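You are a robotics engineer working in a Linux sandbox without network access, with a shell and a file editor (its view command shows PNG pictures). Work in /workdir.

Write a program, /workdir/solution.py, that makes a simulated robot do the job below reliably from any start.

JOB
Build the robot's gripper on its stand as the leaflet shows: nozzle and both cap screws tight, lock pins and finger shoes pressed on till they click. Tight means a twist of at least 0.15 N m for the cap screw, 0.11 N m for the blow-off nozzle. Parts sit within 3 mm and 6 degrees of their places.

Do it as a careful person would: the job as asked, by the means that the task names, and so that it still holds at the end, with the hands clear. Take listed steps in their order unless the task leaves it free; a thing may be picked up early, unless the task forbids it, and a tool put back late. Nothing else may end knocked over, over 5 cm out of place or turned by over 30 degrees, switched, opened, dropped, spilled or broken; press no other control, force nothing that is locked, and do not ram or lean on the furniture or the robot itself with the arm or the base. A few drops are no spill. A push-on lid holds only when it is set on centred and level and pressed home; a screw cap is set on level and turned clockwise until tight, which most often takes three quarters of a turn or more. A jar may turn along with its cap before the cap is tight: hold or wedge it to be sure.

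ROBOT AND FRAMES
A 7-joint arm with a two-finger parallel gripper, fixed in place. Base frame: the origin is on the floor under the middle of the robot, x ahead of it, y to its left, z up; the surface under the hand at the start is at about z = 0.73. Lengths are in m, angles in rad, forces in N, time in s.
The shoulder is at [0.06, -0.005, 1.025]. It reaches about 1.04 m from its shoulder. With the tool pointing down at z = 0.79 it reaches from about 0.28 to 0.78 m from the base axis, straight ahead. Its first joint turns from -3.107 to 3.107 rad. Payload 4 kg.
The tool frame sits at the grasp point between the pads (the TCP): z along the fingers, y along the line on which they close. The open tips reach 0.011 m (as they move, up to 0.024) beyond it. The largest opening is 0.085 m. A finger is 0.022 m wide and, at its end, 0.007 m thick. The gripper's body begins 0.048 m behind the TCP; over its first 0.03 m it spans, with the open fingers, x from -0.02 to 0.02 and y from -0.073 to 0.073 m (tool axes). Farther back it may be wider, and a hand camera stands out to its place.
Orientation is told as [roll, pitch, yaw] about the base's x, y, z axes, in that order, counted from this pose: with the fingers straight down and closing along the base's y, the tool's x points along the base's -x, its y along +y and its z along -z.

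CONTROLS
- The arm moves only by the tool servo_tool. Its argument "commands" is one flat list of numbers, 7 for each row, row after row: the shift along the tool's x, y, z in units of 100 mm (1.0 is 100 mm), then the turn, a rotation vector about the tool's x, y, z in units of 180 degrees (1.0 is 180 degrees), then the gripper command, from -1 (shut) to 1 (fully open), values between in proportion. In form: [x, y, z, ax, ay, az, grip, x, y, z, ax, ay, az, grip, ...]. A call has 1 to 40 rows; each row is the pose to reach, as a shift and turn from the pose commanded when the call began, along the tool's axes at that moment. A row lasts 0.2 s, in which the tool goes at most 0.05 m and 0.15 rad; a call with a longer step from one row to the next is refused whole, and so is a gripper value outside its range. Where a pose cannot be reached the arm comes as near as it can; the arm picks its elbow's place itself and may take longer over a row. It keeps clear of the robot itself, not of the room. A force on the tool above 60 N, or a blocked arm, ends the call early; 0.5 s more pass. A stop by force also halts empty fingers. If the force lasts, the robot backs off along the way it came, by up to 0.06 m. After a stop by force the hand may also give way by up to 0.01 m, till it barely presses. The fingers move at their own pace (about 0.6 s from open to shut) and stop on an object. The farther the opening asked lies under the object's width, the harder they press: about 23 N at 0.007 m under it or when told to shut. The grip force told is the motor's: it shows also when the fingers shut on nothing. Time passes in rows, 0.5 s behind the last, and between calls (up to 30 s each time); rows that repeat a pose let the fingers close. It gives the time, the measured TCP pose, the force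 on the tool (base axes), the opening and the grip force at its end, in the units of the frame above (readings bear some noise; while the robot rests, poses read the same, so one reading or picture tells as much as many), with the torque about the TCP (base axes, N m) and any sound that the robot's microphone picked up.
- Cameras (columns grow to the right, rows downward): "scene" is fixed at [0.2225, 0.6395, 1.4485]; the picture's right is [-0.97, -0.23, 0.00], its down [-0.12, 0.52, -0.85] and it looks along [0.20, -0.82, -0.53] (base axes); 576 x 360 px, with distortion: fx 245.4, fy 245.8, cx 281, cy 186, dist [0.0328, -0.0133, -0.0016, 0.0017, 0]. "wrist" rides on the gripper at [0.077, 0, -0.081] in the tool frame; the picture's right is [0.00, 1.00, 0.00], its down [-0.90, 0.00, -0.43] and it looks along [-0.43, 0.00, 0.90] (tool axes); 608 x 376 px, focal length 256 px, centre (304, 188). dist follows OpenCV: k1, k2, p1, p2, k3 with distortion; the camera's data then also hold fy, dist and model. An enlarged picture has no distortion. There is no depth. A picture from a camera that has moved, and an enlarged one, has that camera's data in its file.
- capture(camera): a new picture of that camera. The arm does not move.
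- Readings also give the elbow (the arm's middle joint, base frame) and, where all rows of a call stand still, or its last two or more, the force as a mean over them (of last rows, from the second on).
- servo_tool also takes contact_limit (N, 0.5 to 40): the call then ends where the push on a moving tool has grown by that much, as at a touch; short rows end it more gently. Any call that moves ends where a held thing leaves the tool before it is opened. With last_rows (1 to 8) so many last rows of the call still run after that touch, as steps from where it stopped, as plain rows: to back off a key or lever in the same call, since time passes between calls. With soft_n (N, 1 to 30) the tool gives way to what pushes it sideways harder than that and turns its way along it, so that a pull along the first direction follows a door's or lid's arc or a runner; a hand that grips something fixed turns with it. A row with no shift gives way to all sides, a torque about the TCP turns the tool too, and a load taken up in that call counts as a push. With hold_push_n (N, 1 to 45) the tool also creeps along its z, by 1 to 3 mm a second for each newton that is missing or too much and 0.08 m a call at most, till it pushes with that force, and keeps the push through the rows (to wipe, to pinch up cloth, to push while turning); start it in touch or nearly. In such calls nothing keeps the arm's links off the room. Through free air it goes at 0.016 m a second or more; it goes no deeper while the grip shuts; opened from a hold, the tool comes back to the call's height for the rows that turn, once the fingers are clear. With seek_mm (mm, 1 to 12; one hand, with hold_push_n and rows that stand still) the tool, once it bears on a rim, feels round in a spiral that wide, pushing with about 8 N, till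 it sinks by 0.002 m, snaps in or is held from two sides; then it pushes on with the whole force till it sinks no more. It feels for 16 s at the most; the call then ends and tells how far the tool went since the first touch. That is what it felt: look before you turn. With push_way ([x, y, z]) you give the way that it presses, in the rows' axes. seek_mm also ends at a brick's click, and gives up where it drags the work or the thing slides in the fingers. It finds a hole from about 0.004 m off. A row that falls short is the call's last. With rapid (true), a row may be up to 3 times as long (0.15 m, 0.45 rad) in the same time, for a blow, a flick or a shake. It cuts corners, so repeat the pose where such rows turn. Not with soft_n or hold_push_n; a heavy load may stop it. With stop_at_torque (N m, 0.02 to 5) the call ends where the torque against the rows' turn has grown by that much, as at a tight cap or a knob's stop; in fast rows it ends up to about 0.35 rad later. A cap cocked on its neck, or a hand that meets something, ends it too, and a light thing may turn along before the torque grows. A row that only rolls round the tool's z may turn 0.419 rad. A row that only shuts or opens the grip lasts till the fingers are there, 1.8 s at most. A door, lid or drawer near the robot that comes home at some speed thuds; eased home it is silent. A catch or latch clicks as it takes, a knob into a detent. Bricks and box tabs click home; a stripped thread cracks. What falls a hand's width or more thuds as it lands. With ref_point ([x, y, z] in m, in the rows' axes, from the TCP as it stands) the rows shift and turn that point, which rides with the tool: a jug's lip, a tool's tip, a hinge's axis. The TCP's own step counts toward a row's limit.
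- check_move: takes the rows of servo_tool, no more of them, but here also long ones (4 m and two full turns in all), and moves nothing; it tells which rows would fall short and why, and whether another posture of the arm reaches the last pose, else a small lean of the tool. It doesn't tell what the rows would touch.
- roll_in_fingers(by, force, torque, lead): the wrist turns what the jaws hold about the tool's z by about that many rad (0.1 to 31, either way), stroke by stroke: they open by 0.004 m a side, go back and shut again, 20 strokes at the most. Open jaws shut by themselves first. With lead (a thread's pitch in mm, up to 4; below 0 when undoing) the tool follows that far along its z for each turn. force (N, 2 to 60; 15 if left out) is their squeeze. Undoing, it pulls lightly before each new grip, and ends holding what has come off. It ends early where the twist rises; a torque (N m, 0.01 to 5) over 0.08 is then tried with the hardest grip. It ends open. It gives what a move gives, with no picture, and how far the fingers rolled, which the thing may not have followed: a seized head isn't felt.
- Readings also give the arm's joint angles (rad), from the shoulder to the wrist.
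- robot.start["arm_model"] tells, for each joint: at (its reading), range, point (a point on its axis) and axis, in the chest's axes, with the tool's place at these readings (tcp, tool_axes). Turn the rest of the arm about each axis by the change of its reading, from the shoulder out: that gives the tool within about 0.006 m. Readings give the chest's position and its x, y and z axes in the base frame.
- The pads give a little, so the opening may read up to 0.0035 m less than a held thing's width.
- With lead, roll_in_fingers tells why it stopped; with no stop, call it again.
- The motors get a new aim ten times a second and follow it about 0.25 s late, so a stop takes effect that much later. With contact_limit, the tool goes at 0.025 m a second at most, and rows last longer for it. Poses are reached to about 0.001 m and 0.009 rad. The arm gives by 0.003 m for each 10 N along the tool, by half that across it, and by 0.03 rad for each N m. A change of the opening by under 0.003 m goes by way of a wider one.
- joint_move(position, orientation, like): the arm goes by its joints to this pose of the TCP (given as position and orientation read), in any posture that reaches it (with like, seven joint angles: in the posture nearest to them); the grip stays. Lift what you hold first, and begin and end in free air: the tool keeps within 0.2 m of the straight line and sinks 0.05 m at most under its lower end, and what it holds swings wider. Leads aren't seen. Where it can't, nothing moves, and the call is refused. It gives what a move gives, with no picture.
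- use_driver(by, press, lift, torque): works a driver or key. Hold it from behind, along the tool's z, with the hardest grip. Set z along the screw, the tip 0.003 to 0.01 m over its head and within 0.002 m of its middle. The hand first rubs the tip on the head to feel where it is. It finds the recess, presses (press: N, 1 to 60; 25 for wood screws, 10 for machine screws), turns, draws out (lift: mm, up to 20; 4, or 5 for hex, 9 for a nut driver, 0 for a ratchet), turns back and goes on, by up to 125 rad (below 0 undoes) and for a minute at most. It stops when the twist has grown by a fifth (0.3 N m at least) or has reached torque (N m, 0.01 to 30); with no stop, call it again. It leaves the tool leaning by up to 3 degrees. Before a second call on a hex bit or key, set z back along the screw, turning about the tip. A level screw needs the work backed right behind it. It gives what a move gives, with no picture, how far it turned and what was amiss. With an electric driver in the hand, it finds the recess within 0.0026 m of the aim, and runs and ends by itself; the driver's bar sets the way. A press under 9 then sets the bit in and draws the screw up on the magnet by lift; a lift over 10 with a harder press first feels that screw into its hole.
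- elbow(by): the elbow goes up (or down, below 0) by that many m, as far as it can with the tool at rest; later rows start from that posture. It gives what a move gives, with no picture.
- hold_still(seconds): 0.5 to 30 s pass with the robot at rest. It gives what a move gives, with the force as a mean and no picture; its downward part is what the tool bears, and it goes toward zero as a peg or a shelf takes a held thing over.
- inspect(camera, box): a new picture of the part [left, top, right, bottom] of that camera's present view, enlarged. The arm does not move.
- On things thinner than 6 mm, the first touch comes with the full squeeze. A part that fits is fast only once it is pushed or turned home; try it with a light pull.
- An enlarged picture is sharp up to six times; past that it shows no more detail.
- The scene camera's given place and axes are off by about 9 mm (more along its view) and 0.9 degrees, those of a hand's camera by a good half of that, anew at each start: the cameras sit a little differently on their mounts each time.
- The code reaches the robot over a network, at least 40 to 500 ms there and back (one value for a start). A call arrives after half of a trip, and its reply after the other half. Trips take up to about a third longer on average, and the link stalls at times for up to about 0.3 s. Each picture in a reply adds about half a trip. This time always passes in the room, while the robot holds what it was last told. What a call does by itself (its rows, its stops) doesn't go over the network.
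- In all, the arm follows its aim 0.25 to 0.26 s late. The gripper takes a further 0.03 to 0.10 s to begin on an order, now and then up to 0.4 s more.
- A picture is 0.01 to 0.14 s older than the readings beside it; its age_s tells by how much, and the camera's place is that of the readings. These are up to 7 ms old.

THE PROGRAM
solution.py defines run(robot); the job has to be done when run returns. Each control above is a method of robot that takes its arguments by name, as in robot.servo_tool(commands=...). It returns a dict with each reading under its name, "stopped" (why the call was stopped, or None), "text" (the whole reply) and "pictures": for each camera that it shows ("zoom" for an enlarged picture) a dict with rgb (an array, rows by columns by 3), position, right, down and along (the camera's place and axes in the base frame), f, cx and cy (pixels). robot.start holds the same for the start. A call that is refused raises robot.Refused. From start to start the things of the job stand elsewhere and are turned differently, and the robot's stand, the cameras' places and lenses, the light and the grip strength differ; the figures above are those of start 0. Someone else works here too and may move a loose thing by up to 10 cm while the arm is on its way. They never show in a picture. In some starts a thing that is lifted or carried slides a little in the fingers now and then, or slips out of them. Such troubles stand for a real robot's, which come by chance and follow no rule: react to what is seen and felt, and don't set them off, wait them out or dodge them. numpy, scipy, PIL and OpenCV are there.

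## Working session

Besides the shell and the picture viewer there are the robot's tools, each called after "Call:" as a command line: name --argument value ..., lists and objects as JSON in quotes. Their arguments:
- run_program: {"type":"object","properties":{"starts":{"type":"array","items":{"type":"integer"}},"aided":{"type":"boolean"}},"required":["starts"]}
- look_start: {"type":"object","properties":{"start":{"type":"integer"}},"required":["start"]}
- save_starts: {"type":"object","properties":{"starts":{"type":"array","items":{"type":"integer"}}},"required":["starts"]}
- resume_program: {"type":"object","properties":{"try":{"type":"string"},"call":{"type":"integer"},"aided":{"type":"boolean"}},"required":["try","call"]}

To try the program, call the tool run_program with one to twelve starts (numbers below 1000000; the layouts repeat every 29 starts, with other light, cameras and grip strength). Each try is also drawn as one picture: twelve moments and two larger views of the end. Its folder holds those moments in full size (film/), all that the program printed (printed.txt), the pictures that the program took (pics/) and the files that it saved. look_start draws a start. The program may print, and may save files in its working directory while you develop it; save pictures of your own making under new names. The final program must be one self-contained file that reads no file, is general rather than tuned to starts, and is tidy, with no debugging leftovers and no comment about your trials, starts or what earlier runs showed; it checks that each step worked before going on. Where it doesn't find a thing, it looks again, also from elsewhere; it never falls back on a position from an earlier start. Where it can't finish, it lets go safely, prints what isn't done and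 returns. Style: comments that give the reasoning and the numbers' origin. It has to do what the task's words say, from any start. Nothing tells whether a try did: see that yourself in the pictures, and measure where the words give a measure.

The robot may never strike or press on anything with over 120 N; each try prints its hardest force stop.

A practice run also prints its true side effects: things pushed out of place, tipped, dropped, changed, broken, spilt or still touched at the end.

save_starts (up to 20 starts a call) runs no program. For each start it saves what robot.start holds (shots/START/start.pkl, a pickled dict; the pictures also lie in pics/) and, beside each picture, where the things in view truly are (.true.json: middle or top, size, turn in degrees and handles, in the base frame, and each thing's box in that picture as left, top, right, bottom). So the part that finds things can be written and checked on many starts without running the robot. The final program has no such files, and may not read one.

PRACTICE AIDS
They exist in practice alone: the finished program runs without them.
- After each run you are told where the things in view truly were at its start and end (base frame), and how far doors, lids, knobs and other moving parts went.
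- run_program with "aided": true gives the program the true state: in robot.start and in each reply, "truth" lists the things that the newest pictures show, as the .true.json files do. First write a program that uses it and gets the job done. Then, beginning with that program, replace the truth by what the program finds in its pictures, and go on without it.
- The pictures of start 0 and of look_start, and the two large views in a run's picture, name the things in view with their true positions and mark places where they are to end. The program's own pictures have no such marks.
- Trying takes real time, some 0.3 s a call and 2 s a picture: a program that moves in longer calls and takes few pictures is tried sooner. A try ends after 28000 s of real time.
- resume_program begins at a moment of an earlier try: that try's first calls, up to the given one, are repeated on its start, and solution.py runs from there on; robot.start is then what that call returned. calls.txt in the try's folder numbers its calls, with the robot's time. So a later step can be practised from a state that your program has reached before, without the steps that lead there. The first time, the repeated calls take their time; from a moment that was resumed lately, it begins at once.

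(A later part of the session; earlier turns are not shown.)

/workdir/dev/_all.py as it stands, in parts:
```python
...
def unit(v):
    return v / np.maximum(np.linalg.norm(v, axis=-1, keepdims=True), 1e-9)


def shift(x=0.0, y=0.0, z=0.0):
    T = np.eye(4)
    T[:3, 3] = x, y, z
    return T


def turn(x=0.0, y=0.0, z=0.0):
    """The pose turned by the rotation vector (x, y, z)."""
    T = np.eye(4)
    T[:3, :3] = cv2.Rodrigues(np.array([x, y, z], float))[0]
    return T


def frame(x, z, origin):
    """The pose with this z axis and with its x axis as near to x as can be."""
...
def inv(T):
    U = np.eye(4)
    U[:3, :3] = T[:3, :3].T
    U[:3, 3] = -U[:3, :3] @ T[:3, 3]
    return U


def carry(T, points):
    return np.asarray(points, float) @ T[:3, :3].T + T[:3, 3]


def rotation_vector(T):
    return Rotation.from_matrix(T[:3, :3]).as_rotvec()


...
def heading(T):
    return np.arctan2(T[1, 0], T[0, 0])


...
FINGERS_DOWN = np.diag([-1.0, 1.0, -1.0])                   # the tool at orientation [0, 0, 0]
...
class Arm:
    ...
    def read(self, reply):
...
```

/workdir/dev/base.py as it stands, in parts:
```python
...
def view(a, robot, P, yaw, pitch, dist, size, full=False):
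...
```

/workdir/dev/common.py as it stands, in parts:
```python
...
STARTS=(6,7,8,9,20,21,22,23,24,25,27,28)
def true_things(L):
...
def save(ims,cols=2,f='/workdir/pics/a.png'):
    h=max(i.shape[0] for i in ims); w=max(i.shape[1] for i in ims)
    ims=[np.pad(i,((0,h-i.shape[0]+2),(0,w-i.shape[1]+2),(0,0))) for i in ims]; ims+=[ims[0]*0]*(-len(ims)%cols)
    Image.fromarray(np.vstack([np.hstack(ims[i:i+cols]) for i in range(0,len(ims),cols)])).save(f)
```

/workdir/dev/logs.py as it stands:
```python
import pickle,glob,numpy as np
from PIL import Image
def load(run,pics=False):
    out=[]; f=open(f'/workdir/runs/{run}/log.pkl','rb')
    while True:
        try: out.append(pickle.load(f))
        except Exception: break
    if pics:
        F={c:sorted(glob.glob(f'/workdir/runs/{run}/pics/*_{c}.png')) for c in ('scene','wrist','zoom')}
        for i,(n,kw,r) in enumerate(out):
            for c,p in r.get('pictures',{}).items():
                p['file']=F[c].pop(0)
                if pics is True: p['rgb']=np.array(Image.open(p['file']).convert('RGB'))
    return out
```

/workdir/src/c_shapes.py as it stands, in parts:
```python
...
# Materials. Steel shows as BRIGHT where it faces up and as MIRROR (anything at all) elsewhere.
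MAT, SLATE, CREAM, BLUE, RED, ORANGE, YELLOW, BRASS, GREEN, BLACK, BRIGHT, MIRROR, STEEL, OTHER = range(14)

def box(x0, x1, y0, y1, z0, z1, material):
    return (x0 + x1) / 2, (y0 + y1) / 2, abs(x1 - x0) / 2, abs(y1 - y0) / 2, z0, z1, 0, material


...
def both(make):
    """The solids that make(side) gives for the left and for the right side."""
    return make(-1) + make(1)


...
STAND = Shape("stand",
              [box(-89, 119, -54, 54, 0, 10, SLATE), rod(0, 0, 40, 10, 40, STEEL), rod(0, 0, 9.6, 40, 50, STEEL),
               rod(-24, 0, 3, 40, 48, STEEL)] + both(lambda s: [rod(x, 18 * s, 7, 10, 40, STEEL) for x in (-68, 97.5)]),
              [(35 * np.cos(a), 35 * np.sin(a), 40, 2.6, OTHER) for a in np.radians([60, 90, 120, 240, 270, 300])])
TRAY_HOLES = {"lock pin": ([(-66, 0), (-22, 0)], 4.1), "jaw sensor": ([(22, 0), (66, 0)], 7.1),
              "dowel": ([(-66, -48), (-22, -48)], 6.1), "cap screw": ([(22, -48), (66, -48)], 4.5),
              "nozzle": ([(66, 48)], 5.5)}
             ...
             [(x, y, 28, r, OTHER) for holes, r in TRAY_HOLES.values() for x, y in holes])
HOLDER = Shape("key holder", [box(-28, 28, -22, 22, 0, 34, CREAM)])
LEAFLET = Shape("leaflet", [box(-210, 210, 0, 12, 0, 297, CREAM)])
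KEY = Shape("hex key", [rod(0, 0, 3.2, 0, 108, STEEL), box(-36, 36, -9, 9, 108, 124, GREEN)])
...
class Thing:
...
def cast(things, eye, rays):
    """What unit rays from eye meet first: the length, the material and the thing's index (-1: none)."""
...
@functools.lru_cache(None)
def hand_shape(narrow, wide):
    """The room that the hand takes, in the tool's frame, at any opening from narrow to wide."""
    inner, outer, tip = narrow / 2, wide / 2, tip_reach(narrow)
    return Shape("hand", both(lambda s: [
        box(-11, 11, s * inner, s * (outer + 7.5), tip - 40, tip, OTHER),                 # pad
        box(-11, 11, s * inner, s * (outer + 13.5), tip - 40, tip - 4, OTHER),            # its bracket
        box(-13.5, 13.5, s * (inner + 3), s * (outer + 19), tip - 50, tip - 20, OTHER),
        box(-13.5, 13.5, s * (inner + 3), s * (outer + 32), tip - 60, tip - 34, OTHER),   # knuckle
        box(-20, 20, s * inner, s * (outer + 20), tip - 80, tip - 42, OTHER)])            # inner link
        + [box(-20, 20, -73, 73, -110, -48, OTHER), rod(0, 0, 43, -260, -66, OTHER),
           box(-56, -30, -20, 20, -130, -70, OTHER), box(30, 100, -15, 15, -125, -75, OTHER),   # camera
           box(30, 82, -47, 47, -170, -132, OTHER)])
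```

View /workdir/pics/a.png

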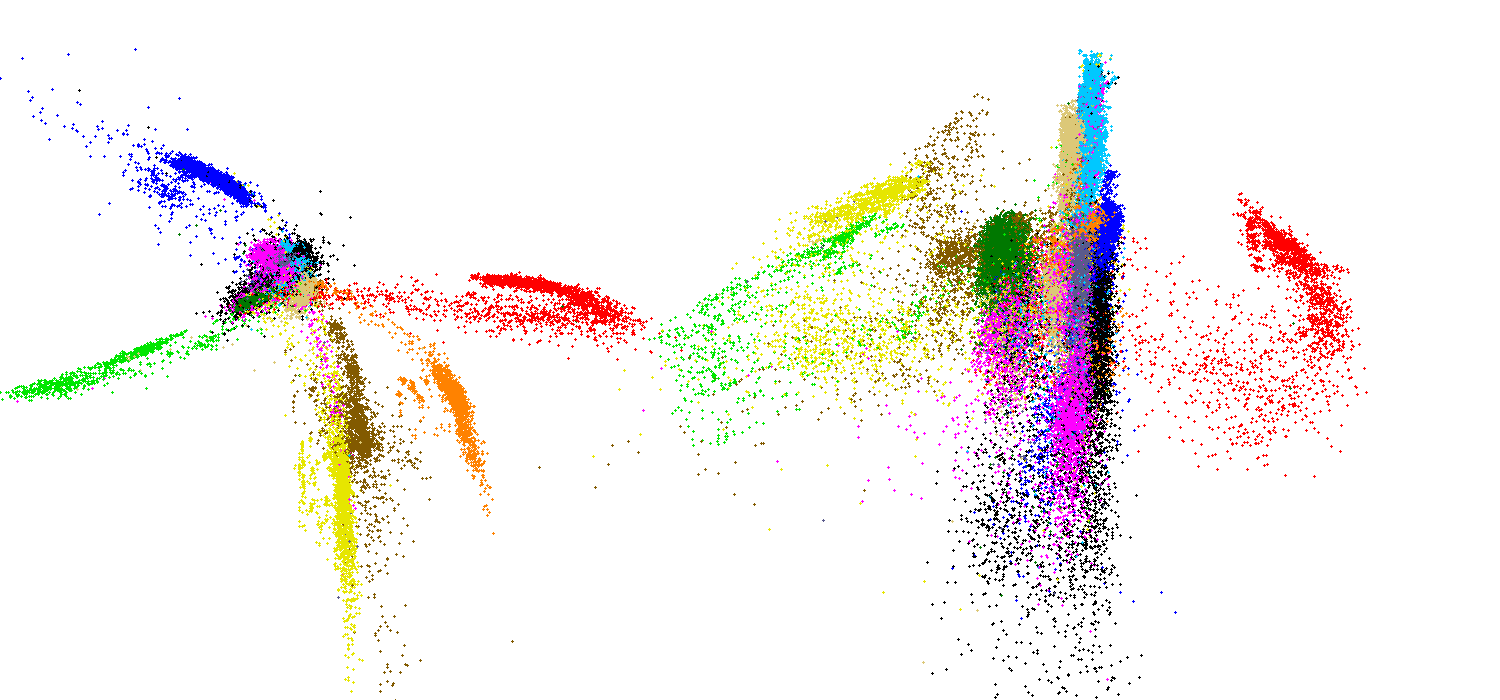

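```bash
cd /workdir; python3 - <<'E'
p='src/c_shapes.py'; s=open(p).read()
s=s.replace("MAT, SLATE, CREAM, BLUE, RED, ORANGE, YELLOW, BRASS, GREEN, BLACK, BRIGHT, MIRROR, STEEL, OTHER = range(14)",
"(MAT, SLATE, CREAM, PAPER, BLACK, BRIGHT, MIRROR, HOLE, BLUE, RED, ORANGE, YELLOW, BRASS, GREEN,\n STEEL, HAND) = range(16)")
i=s.index("def hand_shape"); s=s[:i].replace("OTHER","HOLE")+s[i:].replace("OTHER","HAND")
s=s.replace("""[(35 * np.cos(a), 35 * np.sin(a), 40, 2.6, HOLE) for a in np.radians([60, 90, 120, 240, 270, 300])])""",
"""[(35 * np.cos(a), 35 * np.sin(a), 40, 2.6, HOLE) for a in np.radians([60, 90, 120, 240, 270, 300])]
              + both(lambda s: [(x, 45 * s, 10, 4.2, HOLE) for x in (-80.5, 110)]))""")
s=s.replace("""[(x, y, 28, r, HOLE) for holes, r in TRAY_HOLES.values() for x, y in holes])""","""[(x, y, 28, r, HOLE) for holes, r in TRAY_HOLES.values() for x, y in holes]
             + both(lambda s: [(x, 70.2 * s, 28, 3.6, HOLE) for x in (-90.2, 90.2)]))""")
s=s.replace("""[box(-28, 28, -22, 22, 0, 34, CREAM)])""","""[box(-28, 28, -22, 22, 0, 34, CREAM)],
               both(lambda s: [(x, 14.5 * s, 34, 3.4, HOLE) for x in (-20, 20)]))""")
s=s.replace("0, 297, CREAM)","0, 297, PAPER)")
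s=s.replace("[(0, 0, 14, 10.5, HOLE)])","""[(0, 0, 14, 10.5, HOLE), (0, 0, 0, 10.5, HOLE), (-24, 0, 14, 3.7, HOLE), (97.5, 0, 14, 5.4, HOLE)]
              + both(lambda s: [(38 * s, -11, 14, 5.6, HOLE), (66 * s, 0, 14, 4, HOLE)]))""")
open(p,'w').write(s)
E
cat > src/d_vision.py <<'E'
# ---------------------------------------------------------------- seeing

# A colour is (a, b, light): the logs of red / green, blue / green and the brightness, all taken
# against the bench mat, which cancels the camera's cast and exposure. Grey has a = b = 0.
MAT_COLOUR = np.array([-0.18, -0.19, 0.0])
# Per material: two ends of the line of its hues, its range of light and its usual light.
LOOKS = np.array([
    (-0.21, -0.23, -0.15, -0.15, -0.9, 0.2, 0.0),     # MAT
    (-0.09, -0.03, -0.03, 0.02, -0.6, 0.2, -0.1),     # SLATE
    (0.03, -0.16, 0.02, -0.05, -0.3, 0.9, 0.5),       # CREAM
    (0.03, -0.14, 0.00, 0.00, -0.9, 0.9, 0.5),        # PAPER
    (-0.04, -0.03, 0.02, 0.03, -4.0, -0.35, -0.8),    # BLACK
    (-0.03, -0.03, 0.02, 0.02, 0.3, 2.0, 0.6),        # BRIGHT
    (-0.17, -0.17, 0.00, 0.02, -1.6, 0.6, -0.5),      # MIRROR
    (-0.17, -0.17, 0.00, 0.02, -4.0, 0.0, -0.9),      # HOLE
    (-0.19, 0.20, -0.60, 0.55, -1.2, 0.4, 0.0),       # BLUE
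    (0.25, -0.09, 1.25, -0.22, -1.2, 0.4, 0.0),       # RED
    (0.30, -0.27, 0.72, -0.90, -0.9, 0.5, 0.0),       # ORANGE
    (0.08, -0.40, 0.18, -1.50, -0.9, 0.7, 0.0),       # YELLOW
    (0.10, -0.30, 0.33, -1.30, -0.9, 0.7, 0.0),       # BRASS
    (-0.42, -0.34, -1.10, -0.64, -1.0, 0.4, 0.0)])    # GREEN


def misfit(colours, material):
    """From 0 (looks like the material) to 1 (not at all); material may differ pixel by pixel."""
    look = LOOKS[material]
    start, line = look[..., :2], look[..., 2:4] - look[..., :2]
    hue, light = colours[..., :2], colours[..., 2]
    along = np.clip(((hue - start) * line).sum(-1) / (line ** 2).sum(-1), 0, 1)
    nearest = start + along[..., None] * line
    leeway = 0.05 + 0.14 * np.linalg.norm(nearest, axis=-1) + 0.05 * np.maximum(-light - 0.5, 0)
    off = ((hue - nearest) ** 2).sum(-1) / leeway ** 2
    off += ((light - np.clip(light, look[..., 4], look[..., 5])) / 0.22) ** 2
    floor = np.where((material == MIRROR) | (material == HOLE), 0.25, 0.0)      # these fit too much
    return floor + (1 - floor) * (1 - np.exp(-off))


def tones(colours):
    """Colours with the saturation squashed, so that a thing's lit and shaded sides read alike."""
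    hue = colours[..., :2]
    return np.concatenate([hue / np.sqrt((hue ** 2).sum(-1, keepdims=True) + 0.09), 0.7 * colours[..., 2:]], -1)


def contrasts():
    """For each two materials the step in tones to be expected between them; zero where none is sure."""
    usual = tones(np.c_[(LOOKS[:, :2] + LOOKS[:, 2:4]) / 2, LOOKS[:, 6]])
    table = np.zeros((16, 16, 3))
    for a, b in itertools.permutations(range(len(LOOKS)), 2):
        step = usual[a] - usual[b]
        if HOLE in (a, b):
            step = step * (0, 0, 1) * (not {a, b} & {MAT, BLACK, MIRROR})
        elif max(a, b) >= BLUE:
            step = step * (1, 1, BLACK in (a, b))
        elif MIRROR in (a, b):
            step = step * (BRIGHT in (a, b))
        table[a, b] = step * (np.linalg.norm(step) > 0.25)
    return table


CONTRAST = contrasts()


class Camera:
    """What all wrist pictures share: the error of the mount and the colour of the mat."""

    MOUNT = frame((0, 1, 0), (-0.4303, 0, 0.9027), (77, 0, -81))

    def __init__(self, rgb):
        self.error = np.eye(4)
        logs = np.log(rgb[::4, ::4].reshape(-1, 3) + 8.0)
        green = (logs[:, 1] - logs[:, 0] > 0.06) & (logs[:, 1] - logs[:, 2] > 0.1)
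        self.mat = np.median(logs[green if green.any() else ~green], axis=0)


class View:
    """One picture of the wrist camera."""

    def __init__(self, picture, camera, tool, opening):
        self.rgb, self.f, self.camera = picture["rgb"], picture["f"], camera
        self.centre = np.array([picture["cx"], picture["cy"]]) - 0.5
        self.size = np.array(self.rgb.shape[1::-1])
        self.given = frame(picture["right"], picture["along"], np.array(picture["position"]) * 1000)
        self.hand = Thing(hand_shape(round(opening), round(opening)), tool)
        self.exposure = 0.0
        sample = self.colour_of(self.rgb[::6, ::6])
        mat = np.linalg.norm(sample[..., :2] - MAT_COLOUR[:2], axis=-1) < 0.05
        if mat.mean() > 0.25:
            self.exposure = float(np.clip(np.percentile(sample[mat, 2], 60), -0.3, 0.3))

    @property
    def pose(self):
        return self.given @ self.camera.error

    def colour_of(self, rgb):
        logs = np.log(rgb + np.float32(8)) - self.camera.mat.astype(np.float32)
        red, green, blue = np.moveaxis(logs, -1, 0)
        return np.stack([red - green, blue - green, (red + green + blue) / 3 - self.exposure], -1) + MAT_COLOUR

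    def colours(self, pixels, blur=1):
        rgb = cv2.blur(self.rgb, (blur, blur)) if blur > 1 else self.rgb
        return self.colour_of(cv2.remap(rgb, pixels.astype(np.float32), None, cv2.INTER_LINEAR,
                                        borderMode=cv2.BORDER_REPLICATE))

    def pixels(self, points):
        local = carry(inv(self.pose), points)
        return self.centre + self.f * local[..., :2] / np.maximum(local[..., 2:], 1.0)

    def rays(self, pixels):
        flat = (np.asarray(pixels, float) - self.centre) / self.f
        return unit(np.concatenate([flat, np.ones_like(flat[..., :1])], -1)) @ self.pose[:3, :3].T

    def within(self, pixels, margin=0.0):
        return ((pixels >= margin) & (pixels <= self.size - 1 - margin)).all(-1)

    def grain(self, point):
        """The size of a pixel at the point."""
        return max(carry(inv(self.pose), point)[2], 1.0) / self.f

    def shows(self, thing):
        """Whether a good part of the thing is in the picture."""
        return bool(self.within(self.pixels(thing.middle), -0.3 * thing.shape.radius / self.grain(thing.middle)))


class Outline:
    """The edges of a thing that should be seen in a view, and the search for them."""

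    def __init__(self, thing, view, others):
        self.thing, self.view, self.grain = thing, view, view.grain(thing.middle)
        eye, scene = view.pose[:3, 3], [thing, view.hand, *others]
        flanks = thing.shape.flanks(carry(inv(thing.pose), eye))
        points, ways = (np.vstack(pair) for pair in zip(thing.shape.edges, flanks))
        world = carry(thing.pose, points)
        pixels, far = view.pixels(world), np.linalg.norm(world - eye, axis=1)
        along = view.pixels(carry(thing.pose, points + ways)) - pixels
        keep = view.within(pixels, 3) & (np.linalg.norm(along, axis=1) * self.grain > 0.15)
        keep[keep] = cast(scene, eye, unit(world[keep] - eye))[0] > far[keep] - 0.4
        points, pixels, far, normals = points[keep], pixels[keep], far[keep], unit(along[keep])[:, ::-1] * (1, -1)
        aside = normals * max(1.5, 0.7 / self.grain)
        length, material, owner = (x.reshape(2, -1) for x in
                                   cast(scene, eye, view.rays(np.vstack([pixels + aside, pixels - aside]))))
        steps = CONTRAST[material[0], material[1]]
        keep = steps.any(1) & (owner == 0).any(0) & ((owner == 0) | (length > far - 3)).all(0)
        self.points, self.normals, self.steps = points[keep], normals[keep], steps[keep]
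        self.pair = (material.min(0) * 16 + material.max(0))[keep]
        self.outward = np.sign(material[0] - material[1])[keep]

    def search(self, reach):
        """How far (mm) along its normal each edge is found, and how strong it is (1: as expected)."""
        stride = max(1.0, reach / self.grain / 8)
        offsets = np.arange(-2 - (n := max(2, round(reach / self.grain / stride))), n + 3) * stride
        pixels = self.view.pixels(carry(self.thing.pose, self.points))
        profile = tones(self.view.colours(pixels[:, None] + self.normals[:, None] * offsets[:, None]))
        signal = (profile * self.steps[:, None]).sum(2) / (self.steps ** 2).sum(1)[:, None]
        rise = (signal[:, 4:] + 2 * signal[:, 3:-1] - 2 * signal[:, 1:-3] - signal[:, :-4]) / 3
        offsets, each = offsets[2:-2], np.arange(len(rise))
        peaks = np.where((rise[:, 1:-1] >= rise[:, 2:]) & (rise[:, 1:-1] >= rise[:, :-2]), rise[:, 1:-1], 0)
        best = 1 + (np.minimum(peaks, 0.8) * np.exp(-(offsets[1:-1] / offsets[-1]) ** 2)).argmax(1)
        before, top, after = (rise[each, best + k] for k in (-1, 0, 1))
        fine = np.clip((after - before) / np.maximum(2 * (2 * top - after - before), 1e-6), -0.5, 0.5)
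        return (offsets[best] + fine * stride) * self.grain, peaks[each, best - 1]

    def agreement(self):
        """The share of the edges that is found where it should be."""
        leeway = max(0.6, 1.2 * self.grain)
        offset, strength = self.search(2 * leeway)
        return float(np.mean(np.clip(strength / 0.35, 0, 1) * np.exp(-0.5 * (offset / leeway) ** 2)))


def fit(thing, views, others, reach, leeway=(20, 20, 0.2, 0.002, 0.002, 1), axes=np.eye(3), calibrate=False):
    """Moves the thing till its edges lie on those in the views; returns the share that does.

    reach (mm) is how far off it may be. leeway tells how freely it shifts along and turns about
    the axes; the default is that of a thing at rest on a known surface. With calibrate, the error
    of the camera's mount is found as well.
    """
    spread = np.r_[leeway, (6, 6, 6, 0.012, 0.012, 0.012) if calibrate else ()]
    moved, outlines = np.zeros(len(spread)), []
    for round_, reach in enumerate(np.geomspace(max(reach, 1.0), 0.8, 3 + int(2 * np.log(max(reach, 1.0))))):
        if round_ % 2 == 0:
            outlines = [o for o in (Outline(thing, v, others) for v in views if v.shows(thing)) if len(o.points) > 5]
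        if not outlines:
            return 0.0
        # Blur and bevels move all edges between two materials alike; each such pair gets its own unknown.
        pairs = np.unique(np.concatenate([o.pair for o in outlines]))
        rows, errors, weights, scales = [], [], [], []
        for o in outlines:
            offset, strength = o.search(reach)
            world, C = carry(thing.pose, o.points), o.view.pose
            local = carry(inv(C), world)
            normal = np.c_[o.normals, -(o.normals * local[:, :2]).sum(1) / local[:, 2]]
            normal *= o.view.f * o.grain / local[:, 2:]
            way = normal @ C[:3, :3].T
            mount = [-normal, np.cross(normal, local)] if calibrate else []
            rows.append(np.hstack([way @ axes, np.cross(world - thing.middle, way) @ axes, *mount,
                                   (o.pair[:, None] == pairs) * o.outward[:, None]]))
            errors.append(offset)
            sigma = max(0.15, 0.6 * o.grain)
            weights.append(np.clip(strength / 0.5, 0, 1) ** 2 * min(1, 30 / len(offset)) / sigma ** 2)
            scales.append(np.full(len(offset), max(reach / 3, sigma)))
        J, error, weight, scale = np.vstack(rows), *map(np.concatenate, (errors, weights, scales))
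        prior = np.r_[spread, np.full(len(pairs), 0.25)] ** -2
        step = np.zeros(J.shape[1])
        for widen in (3, 1.5, 1, 1):
            w = weight / (1 + ((error - J @ step) / scale / widen) ** 2) ** 2
            step = np.linalg.solve(J.T @ (J * w[:, None]) + np.diag(prior),
                                   J.T @ (w * error) - prior * np.r_[moved, np.zeros(len(pairs))])
        moved += step[:len(moved)]
        middle = thing.middle
        thing.pose = shift(*middle + axes @ step[:3]) @ turn(*axes @ step[3:6]) @ shift(*-middle) @ thing.pose
        if calibrate:
            camera = views[0].camera
            camera.error = camera.error @ shift(*step[6:9]) @ turn(*step[9:12])
    return float(np.average([o.agreement() for o in outlines], weights=[len(o.points) for o in outlines]))


class Patch:
    """A coarse cut-out of a view round a point, to try how well a shape would explain it."""

    def __init__(self, view, point, shape, others, span=0.0):
        self.eye, self.shape = view.pose[:3, 3], shape
        grain = max(shape.radius / 16, view.grain(point))
        self.half, self.slack = int(shape.radius / grain) + 3, int(span / grain)
        steps = np.arange(-self.half - self.slack, self.half + self.slack + 1) * grain
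        across = frame(view.pose[:3, 0], point - self.eye, point)
        points = carry(across, np.dstack([*np.meshgrid(steps, steps), np.zeros((len(steps),) * 2)]))
        self.rays, pixels = unit(points - self.eye), view.pixels(points)
        colours = view.colours(pixels, int(grain / view.grain(point)) | 1)
        self.length, material, _ = (x.reshape(pixels.shape[:2]) for x in
                                    cast([view.hand, *others], self.eye, self.rays.reshape(-1, 3)))
        self.seen = view.within(pixels) & (material != HAND)
        self.unexplained = misfit(colours, np.where(self.seen, material, MAT)) * self.seen
        materials = {*shape.solids[:, 7].astype(int), *shape.marks[:, 4].astype(int)}
        materials = materials - {STEEL} | {BRIGHT, MIRROR} if STEEL in materials else materials
        self.gains = {m: ((self.unexplained - misfit(colours, m)) * self.seen).astype(np.float32) for m in materials}

    def match(self, pose):
        """The pose shifted level to where it explains most, and how much that is (1: all of the shape)."""
        thing, size = Thing(self.shape, pose), 2 * self.half + 1
        window = np.s_[self.slack:self.slack + size, self.slack:self.slack + size]
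        length, material, _ = (x.reshape(size, size) for x in cast([thing], self.eye, self.rays[window].reshape(-1, 3)))
        inside = np.isfinite(length) & ((length < self.length[window]) | (self.slack > 0))
        # What is left unexplained right beside the shape speaks against it.
        border = cv2.dilate(inside.astype(np.uint8), np.ones((5, 5), np.uint8)) > inside
        layers = [(gain, inside & (material == m)) for m, gain in self.gains.items()]
        score = sum(cv2.matchTemplate(image.astype(np.float32), mask.astype(np.float32), cv2.TM_CCORR)
                    for image, mask in layers + [(-0.4 * self.unexplained, border)])
        row, column = np.unravel_index(score.argmax(), score.shape)
        ray = self.rays[row + self.half, column + self.half]
        middle = self.eye + ray * (thing.middle[2] - self.eye[2]) / ray[2]
        telling = inside & self.seen[window] & (material != MIRROR)
        return shift(*middle - thing.middle) @ pose, score.max(), int(telling.sum())


E
cat >> dev/common.py <<'E'
def tool_of(r):
    T=shift(*np.array(r['position'])*1000); T[:3,:3]=Rotation.from_euler('xyz',r['orientation']).as_matrix()@FINGERS_DOWN; return T
def views_of(L):
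    cam=None; V=[]; last=L[0][2]
    for n,k,r in L[1:]:
        if 'position' in r: last=r
        for c,p in r.get('pictures',{}).items():
            cam=cam or Camera(p['rgb']); V.append(View(p,cam,tool_of(last),last['gripper_width']*1000))
    return cam,V
def draw(view,things,others=(),crop=None,zoom=1,found=True):
    im=cv2.resize(view.rgb,None,fx=zoom,fy=zoom,interpolation=cv2.INTER_CUBIC)
    for t in things:
        o=Outline(t,view,[x for x in list(others)+list(things) if x is not t])
        if len(o.points)==0: continue
        uv=view.pixels(carry(t.pose,o.points)); off,st=o.search(2*max(.6,1.2*o.grain))
        for p,a,b in zip(uv,off,st):
            ok=b>0.2 and abs(a)<max(.6,1.2*o.grain); q=np.round((p+.5)*zoom-.5).astype(int)
            cv2.circle(im,(int(q[0]),int(q[1])),1 if zoom>1 else 0,(255,0,255) if ok else (0,255,255),-1)
    if crop is not None:
        c=(view.pixels(crop[0])*zoom).astype(int); h=crop[1]; im=np.pad(im,((h,h),(h,h),(0,0))); c=np.clip(c,0,view.size*zoom); im=im[c[1]:c[1]+2*h,c[0]:c[0]+2*h]
    return im
E
cat > dev/v1.py <<'E'
from common import *
import time,pickle
ims=[]; CAL={}
for s in STARTS:
    L=load(f'016_start{s}',True); TH=true_things(L); cam,V=views_of(L); t0=time.time()
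    st=Thing(STAND,TH[0].pose@shift(5,-4)@turn(z=0.02))
    a=fit(st,V[1:7],[],14,(20,20,5,0.002,0.002,1),calibrate=True); e1=cam.error.copy()
    b=fit(st,V[1:7],[],2,(20,20,5,0.002,0.002,1),calibrate=True); CAL[s]=cam.error
    D=inv(TH[0].pose)@st.pose
    print(s,round(a,2),round(b,2),'mount',cam.error[:3,3],rotation_vector(cam.error)*1000,'d2',(inv(e1)@cam.error)[:3,3],'stand',D[:3,3],rotation_vector(D)*1000,round(time.time()-t0,1))
    if s in (7,24): ims+=[draw(v,[st]) for v in V[1:7:2]]
pickle.dump(CAL,open('/workdir/dev/cal.pkl','wb')); save(ims,3)
E
time python3 dev/v1.py
```

```text
6 0.84 0.84 mount [-0.39 -2.6  -2.75] [-5.85 -4.34  0.09] d2 [ 0.02 -0.02 -0.06] stand [-0.46 -2.06  0.13] [-0.11  1.63 -0.34] 1.1
7 0.84 0.84 mount [-0.71  5.17 -7.57] [ 5.04  1.51 11.38] d2 [-0.07  0.01 -0.04] stand [-0.28 -1.47  0.13] [-0.02 -1.51 -1.13] 1.1
8 0.84 0.84 mount [ 1.59 -4.97 -4.56] [-5.77 -4.44 -4.46] d2 [ 0.   -0.02 -0.04] stand [-0.39 -0.28 -0.07] [ 0.34 -1.37 -2.94] 1.0
9 0.84 0.84 mount [4.69 1.55 5.12] [8.84 1.53 2.67] d2 [0.   0.03 0.02] stand [-0.65 -0.25 -0.11] [-0.47 -0.52 -2.4 ] 1.0
20 0.83 0.83 mount [ 5.41 -0.93  0.  ] [2.58 0.26 6.3 ] d2 [ 0.    0.01 -0.  ] stand [-0.7  -1.04 -0.15] [-0.49  0.8  -4.56] 1.0
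21 0.82 0.82 mount [-1.6  -7.86 -8.19] [-3.64  0.66 -1.02] d2 [-0.01 -0.04 -0.06] stand [ 0.53 -0.84 -0.03] [-0.23 -0.82 -3.27] 0.9
22 0.86 0.86 mount [2.99 3.84 2.96] [ 4.97 -1.41  0.57] d2 [-0.    0.01  0.02] stand [-0.77 -0.15  0.27] [0.91 1.12 0.84] 1.0
23 0.85 0.85 mount [ 4.16 -3.88 12.74] [7.59 9.85 1.87] d2 [-0.02  0.03  0.09] stand [ 1.12 -0.4  -0.19] [ 0.42 -0.37 -6.37] 1.0
24 0.86 0.86 mount [-1.6   1.6   2.64] [ 1.86 -3.64  6.81] d2 [-0.    0.    0.02] stand [-0.87 -0.35  0.03] [ 0.38  0.66 -3.38] 1.0
25 0.86 0.86 mount [-1.34 -0.24  5.87] [1.17 8.34 6.48] d2 [-0.03  0.01  0.04] stand [ 0.72 -1.62 -0.22] [ 0.49 -0.9  -1.17] 1.0
27 0.83 0.83 mount [-1.21 -4.04 -0.11] [-8.92 -8.55  3.87] d2 [ 0.   -0.03 -0.01] stand [-1.03 -0.98 -0.07] [-0.85 -0.23 -3.54] 1.0
28 0.84 0.84 mount [1.62 1.43 0.5 ] [ 2.21 -2.29  4.18] d2 [-0.02  0.03  0.02] stand [ 0.72 -2.21  0.27] [ 0.63 -1.71 -0.46] 1.0
real	0m18.897s
user	0m18.366s
sys	0m0.336s
```

View /workdir/pics/a.png

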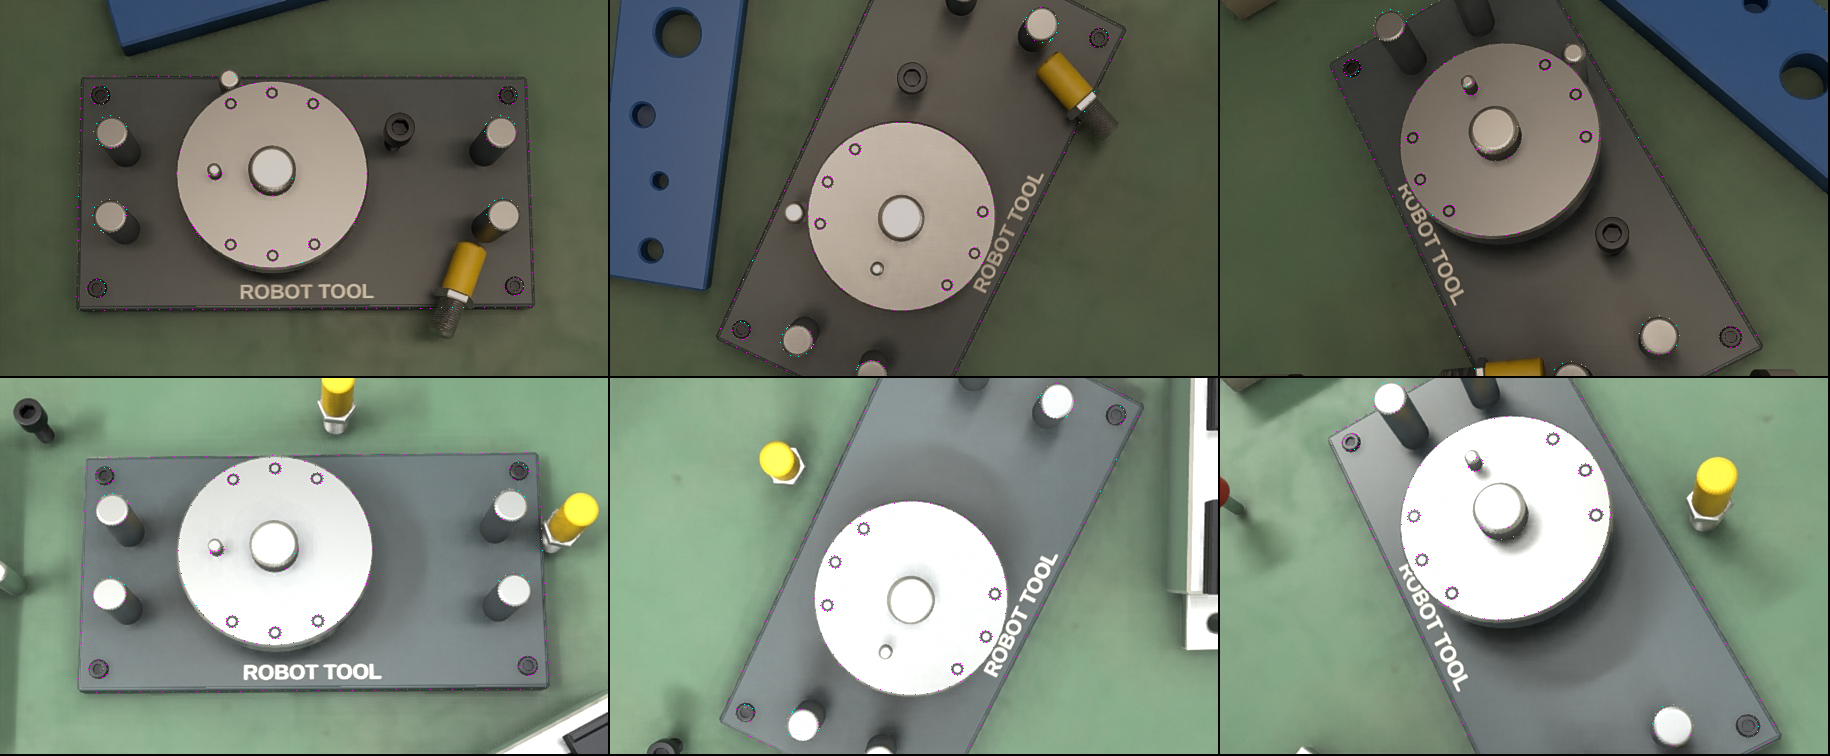

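```bash
cd /workdir; cat > dev/v2.py <<'E'
from common import *
import time,pickle
CAL=pickle.load(open('/workdir/dev/cal.pkl','rb'))
for s in (6,23,28,22):
    L=load(f'016_start{s}',True); TH=true_things(L); cam,V=views_of(L); cam.error=CAL[s]
    ages=[p['age_s'] for n,k,r in L[1:] for p in r.get('pictures',{}).values()]
    R=[(L[i-1][2],r) for i,(n,k,r) in enumerate(L) if n in('inspect','capture')]
    print(s)
    for i,v in enumerate(V):
        st=Thing(STAND,TH[0].pose.copy())
        if i==0 or not v.within(v.pixels(st.middle),60): continue
        a=fit(st,[v],[],4,(20,20,0.01,0.0001,0.0001,1)); D=inv(TH[0].pose)@st.pose
        mv=(np.array(R[i][1]['position'])-R[i][0]['position'])*1000 if 'position' in R[i][1] else None
        print(' ',i,round(a,2),D[:2,3],round(heading(D)*1000,1),'age',ages[i],'moved',mv,'mount',(inv(v.hand.pose@Camera.MOUNT)@v.given)[:3,3])
E
python3 dev/v2.py
```

```text
6
  1 0.84 [-0.39 -2.09] -0.7 age 0.032 moved None mount [-0.13  0.95 -0.37]
  2 0.88 [-0.33 -2.05] -0.7 age 0.043 moved None mount [ 0.82  1.03 -0.44]
  3 0.85 [-0.41 -2.05] -0.5 age 0.031 moved None mount [ 0.62  0.84 -0.09]
  4 0.82 [-0.53 -2.06] 0.2 age 0.022 moved None mount [-0.37  1.09 -0.35]
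  5 0.88 [-0.41 -2.02] 0.2 age 0.036 moved None mount [-0.98  0.35 -0.49]
  6 0.79 [-0.47 -2.07] -0.3 age 0.048 moved None mount [-0.09  1.48 -0.29]
  14 0.86 [-0.69 -2.39] -0.8 age 0.03 moved None mount [-0.87  1.43 -0.61]
  19 0.86 [-0.81 -1.91] 0.4 age 0.049 moved None mount [-0.39  1.4  -0.4 ]
23
  1 0.85 [ 1.01 -0.54] -6.8 age 0.019 moved None mount [ 0.98 -0.27 -0.85]
  2 0.89 [ 1.09 -0.4 ] -6.9 age 0.033 moved None mount [ 0.18 -0.94 -0.3 ]
  3 0.87 [ 1.12 -0.44] -6.8 age 0.028 moved None mount [ 0.38 -0.48 -0.59]
  4 0.85 [ 1.11 -0.35] -6.0 age 0.024 moved None mount [ 1.22 -0.61 -1.12]
  5 0.89 [ 1.22 -0.39] -5.8 age 0.043 moved None mount [ 0.41  1.01 -0.62]
  6 0.82 [ 0.98 -0.49] -5.3 age 0.04 moved None mount [ 0.61  0.18 -0.48]
  14 0.86 [ 1.82 -0.49] -6.5 age 0.048 moved None mount [ 1.19  0.1  -0.55]
28
  1 0.81 [ 0.69 -2.38] -0.8 age 0.033 moved None mount [-0.04  1.73 -0.76]
  2 0.88 [ 0.63 -2.2 ] -0.7 age 0.025 moved None mount [ 1.14  0.57 -0.44]
  3 0.86 [ 0.66 -2.19] -1.0 age 0.035 moved None mount [ 0.87  1.05 -0.26]
  4 0.83 [ 0.78 -2.19] -0.1 age 0.029 moved None mount [ 0.04  1.37 -0.21]
  5 0.88 [ 0.34 -2.21] -0.5 age 0.05 moved None mount [-1.28  1.07 -0.37]
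  6 0.86 [ 0.79 -2.53] -0.7 age 0.048 moved None mount [0.32 1.72 0.07]
  14 0.85 [ 0.85 -2.17] 0.4 age 0.024 moved None mount [ 0.49  1.26 -0.18]
22
  1 0.87 [-0.72 -0.24] 0.6 age 0.051 moved None mount [-0.63 -0.16 -0.13]
  2 0.88 [-0.65 -0.15] 0.7 age 0.034 moved None mount [-1.03  0.79 -0.88]
  3 0.86 [-0.76 -0.16] 1.1 age 0.046 moved None mount [-0.9   0.94 -0.27]
  4 0.84 [-0.72 -0.02] 0.9 age 0.02 moved None mount [-1.28 -0.29 -0.61]
  5 0.89 [-0.87 -0.18] 1.0 age 0.018 moved None mount [-0.03 -0.75 -0.04]
  6 0.84 [-0.84 -0.39] 0.8 age 0.028 moved None mount [-1.47  0.   -0.27]
  14 0.86 [-1.2  -0.13] 1.0 age 0.023 moved None mount [-1.08 -0.18 -0.65]
```

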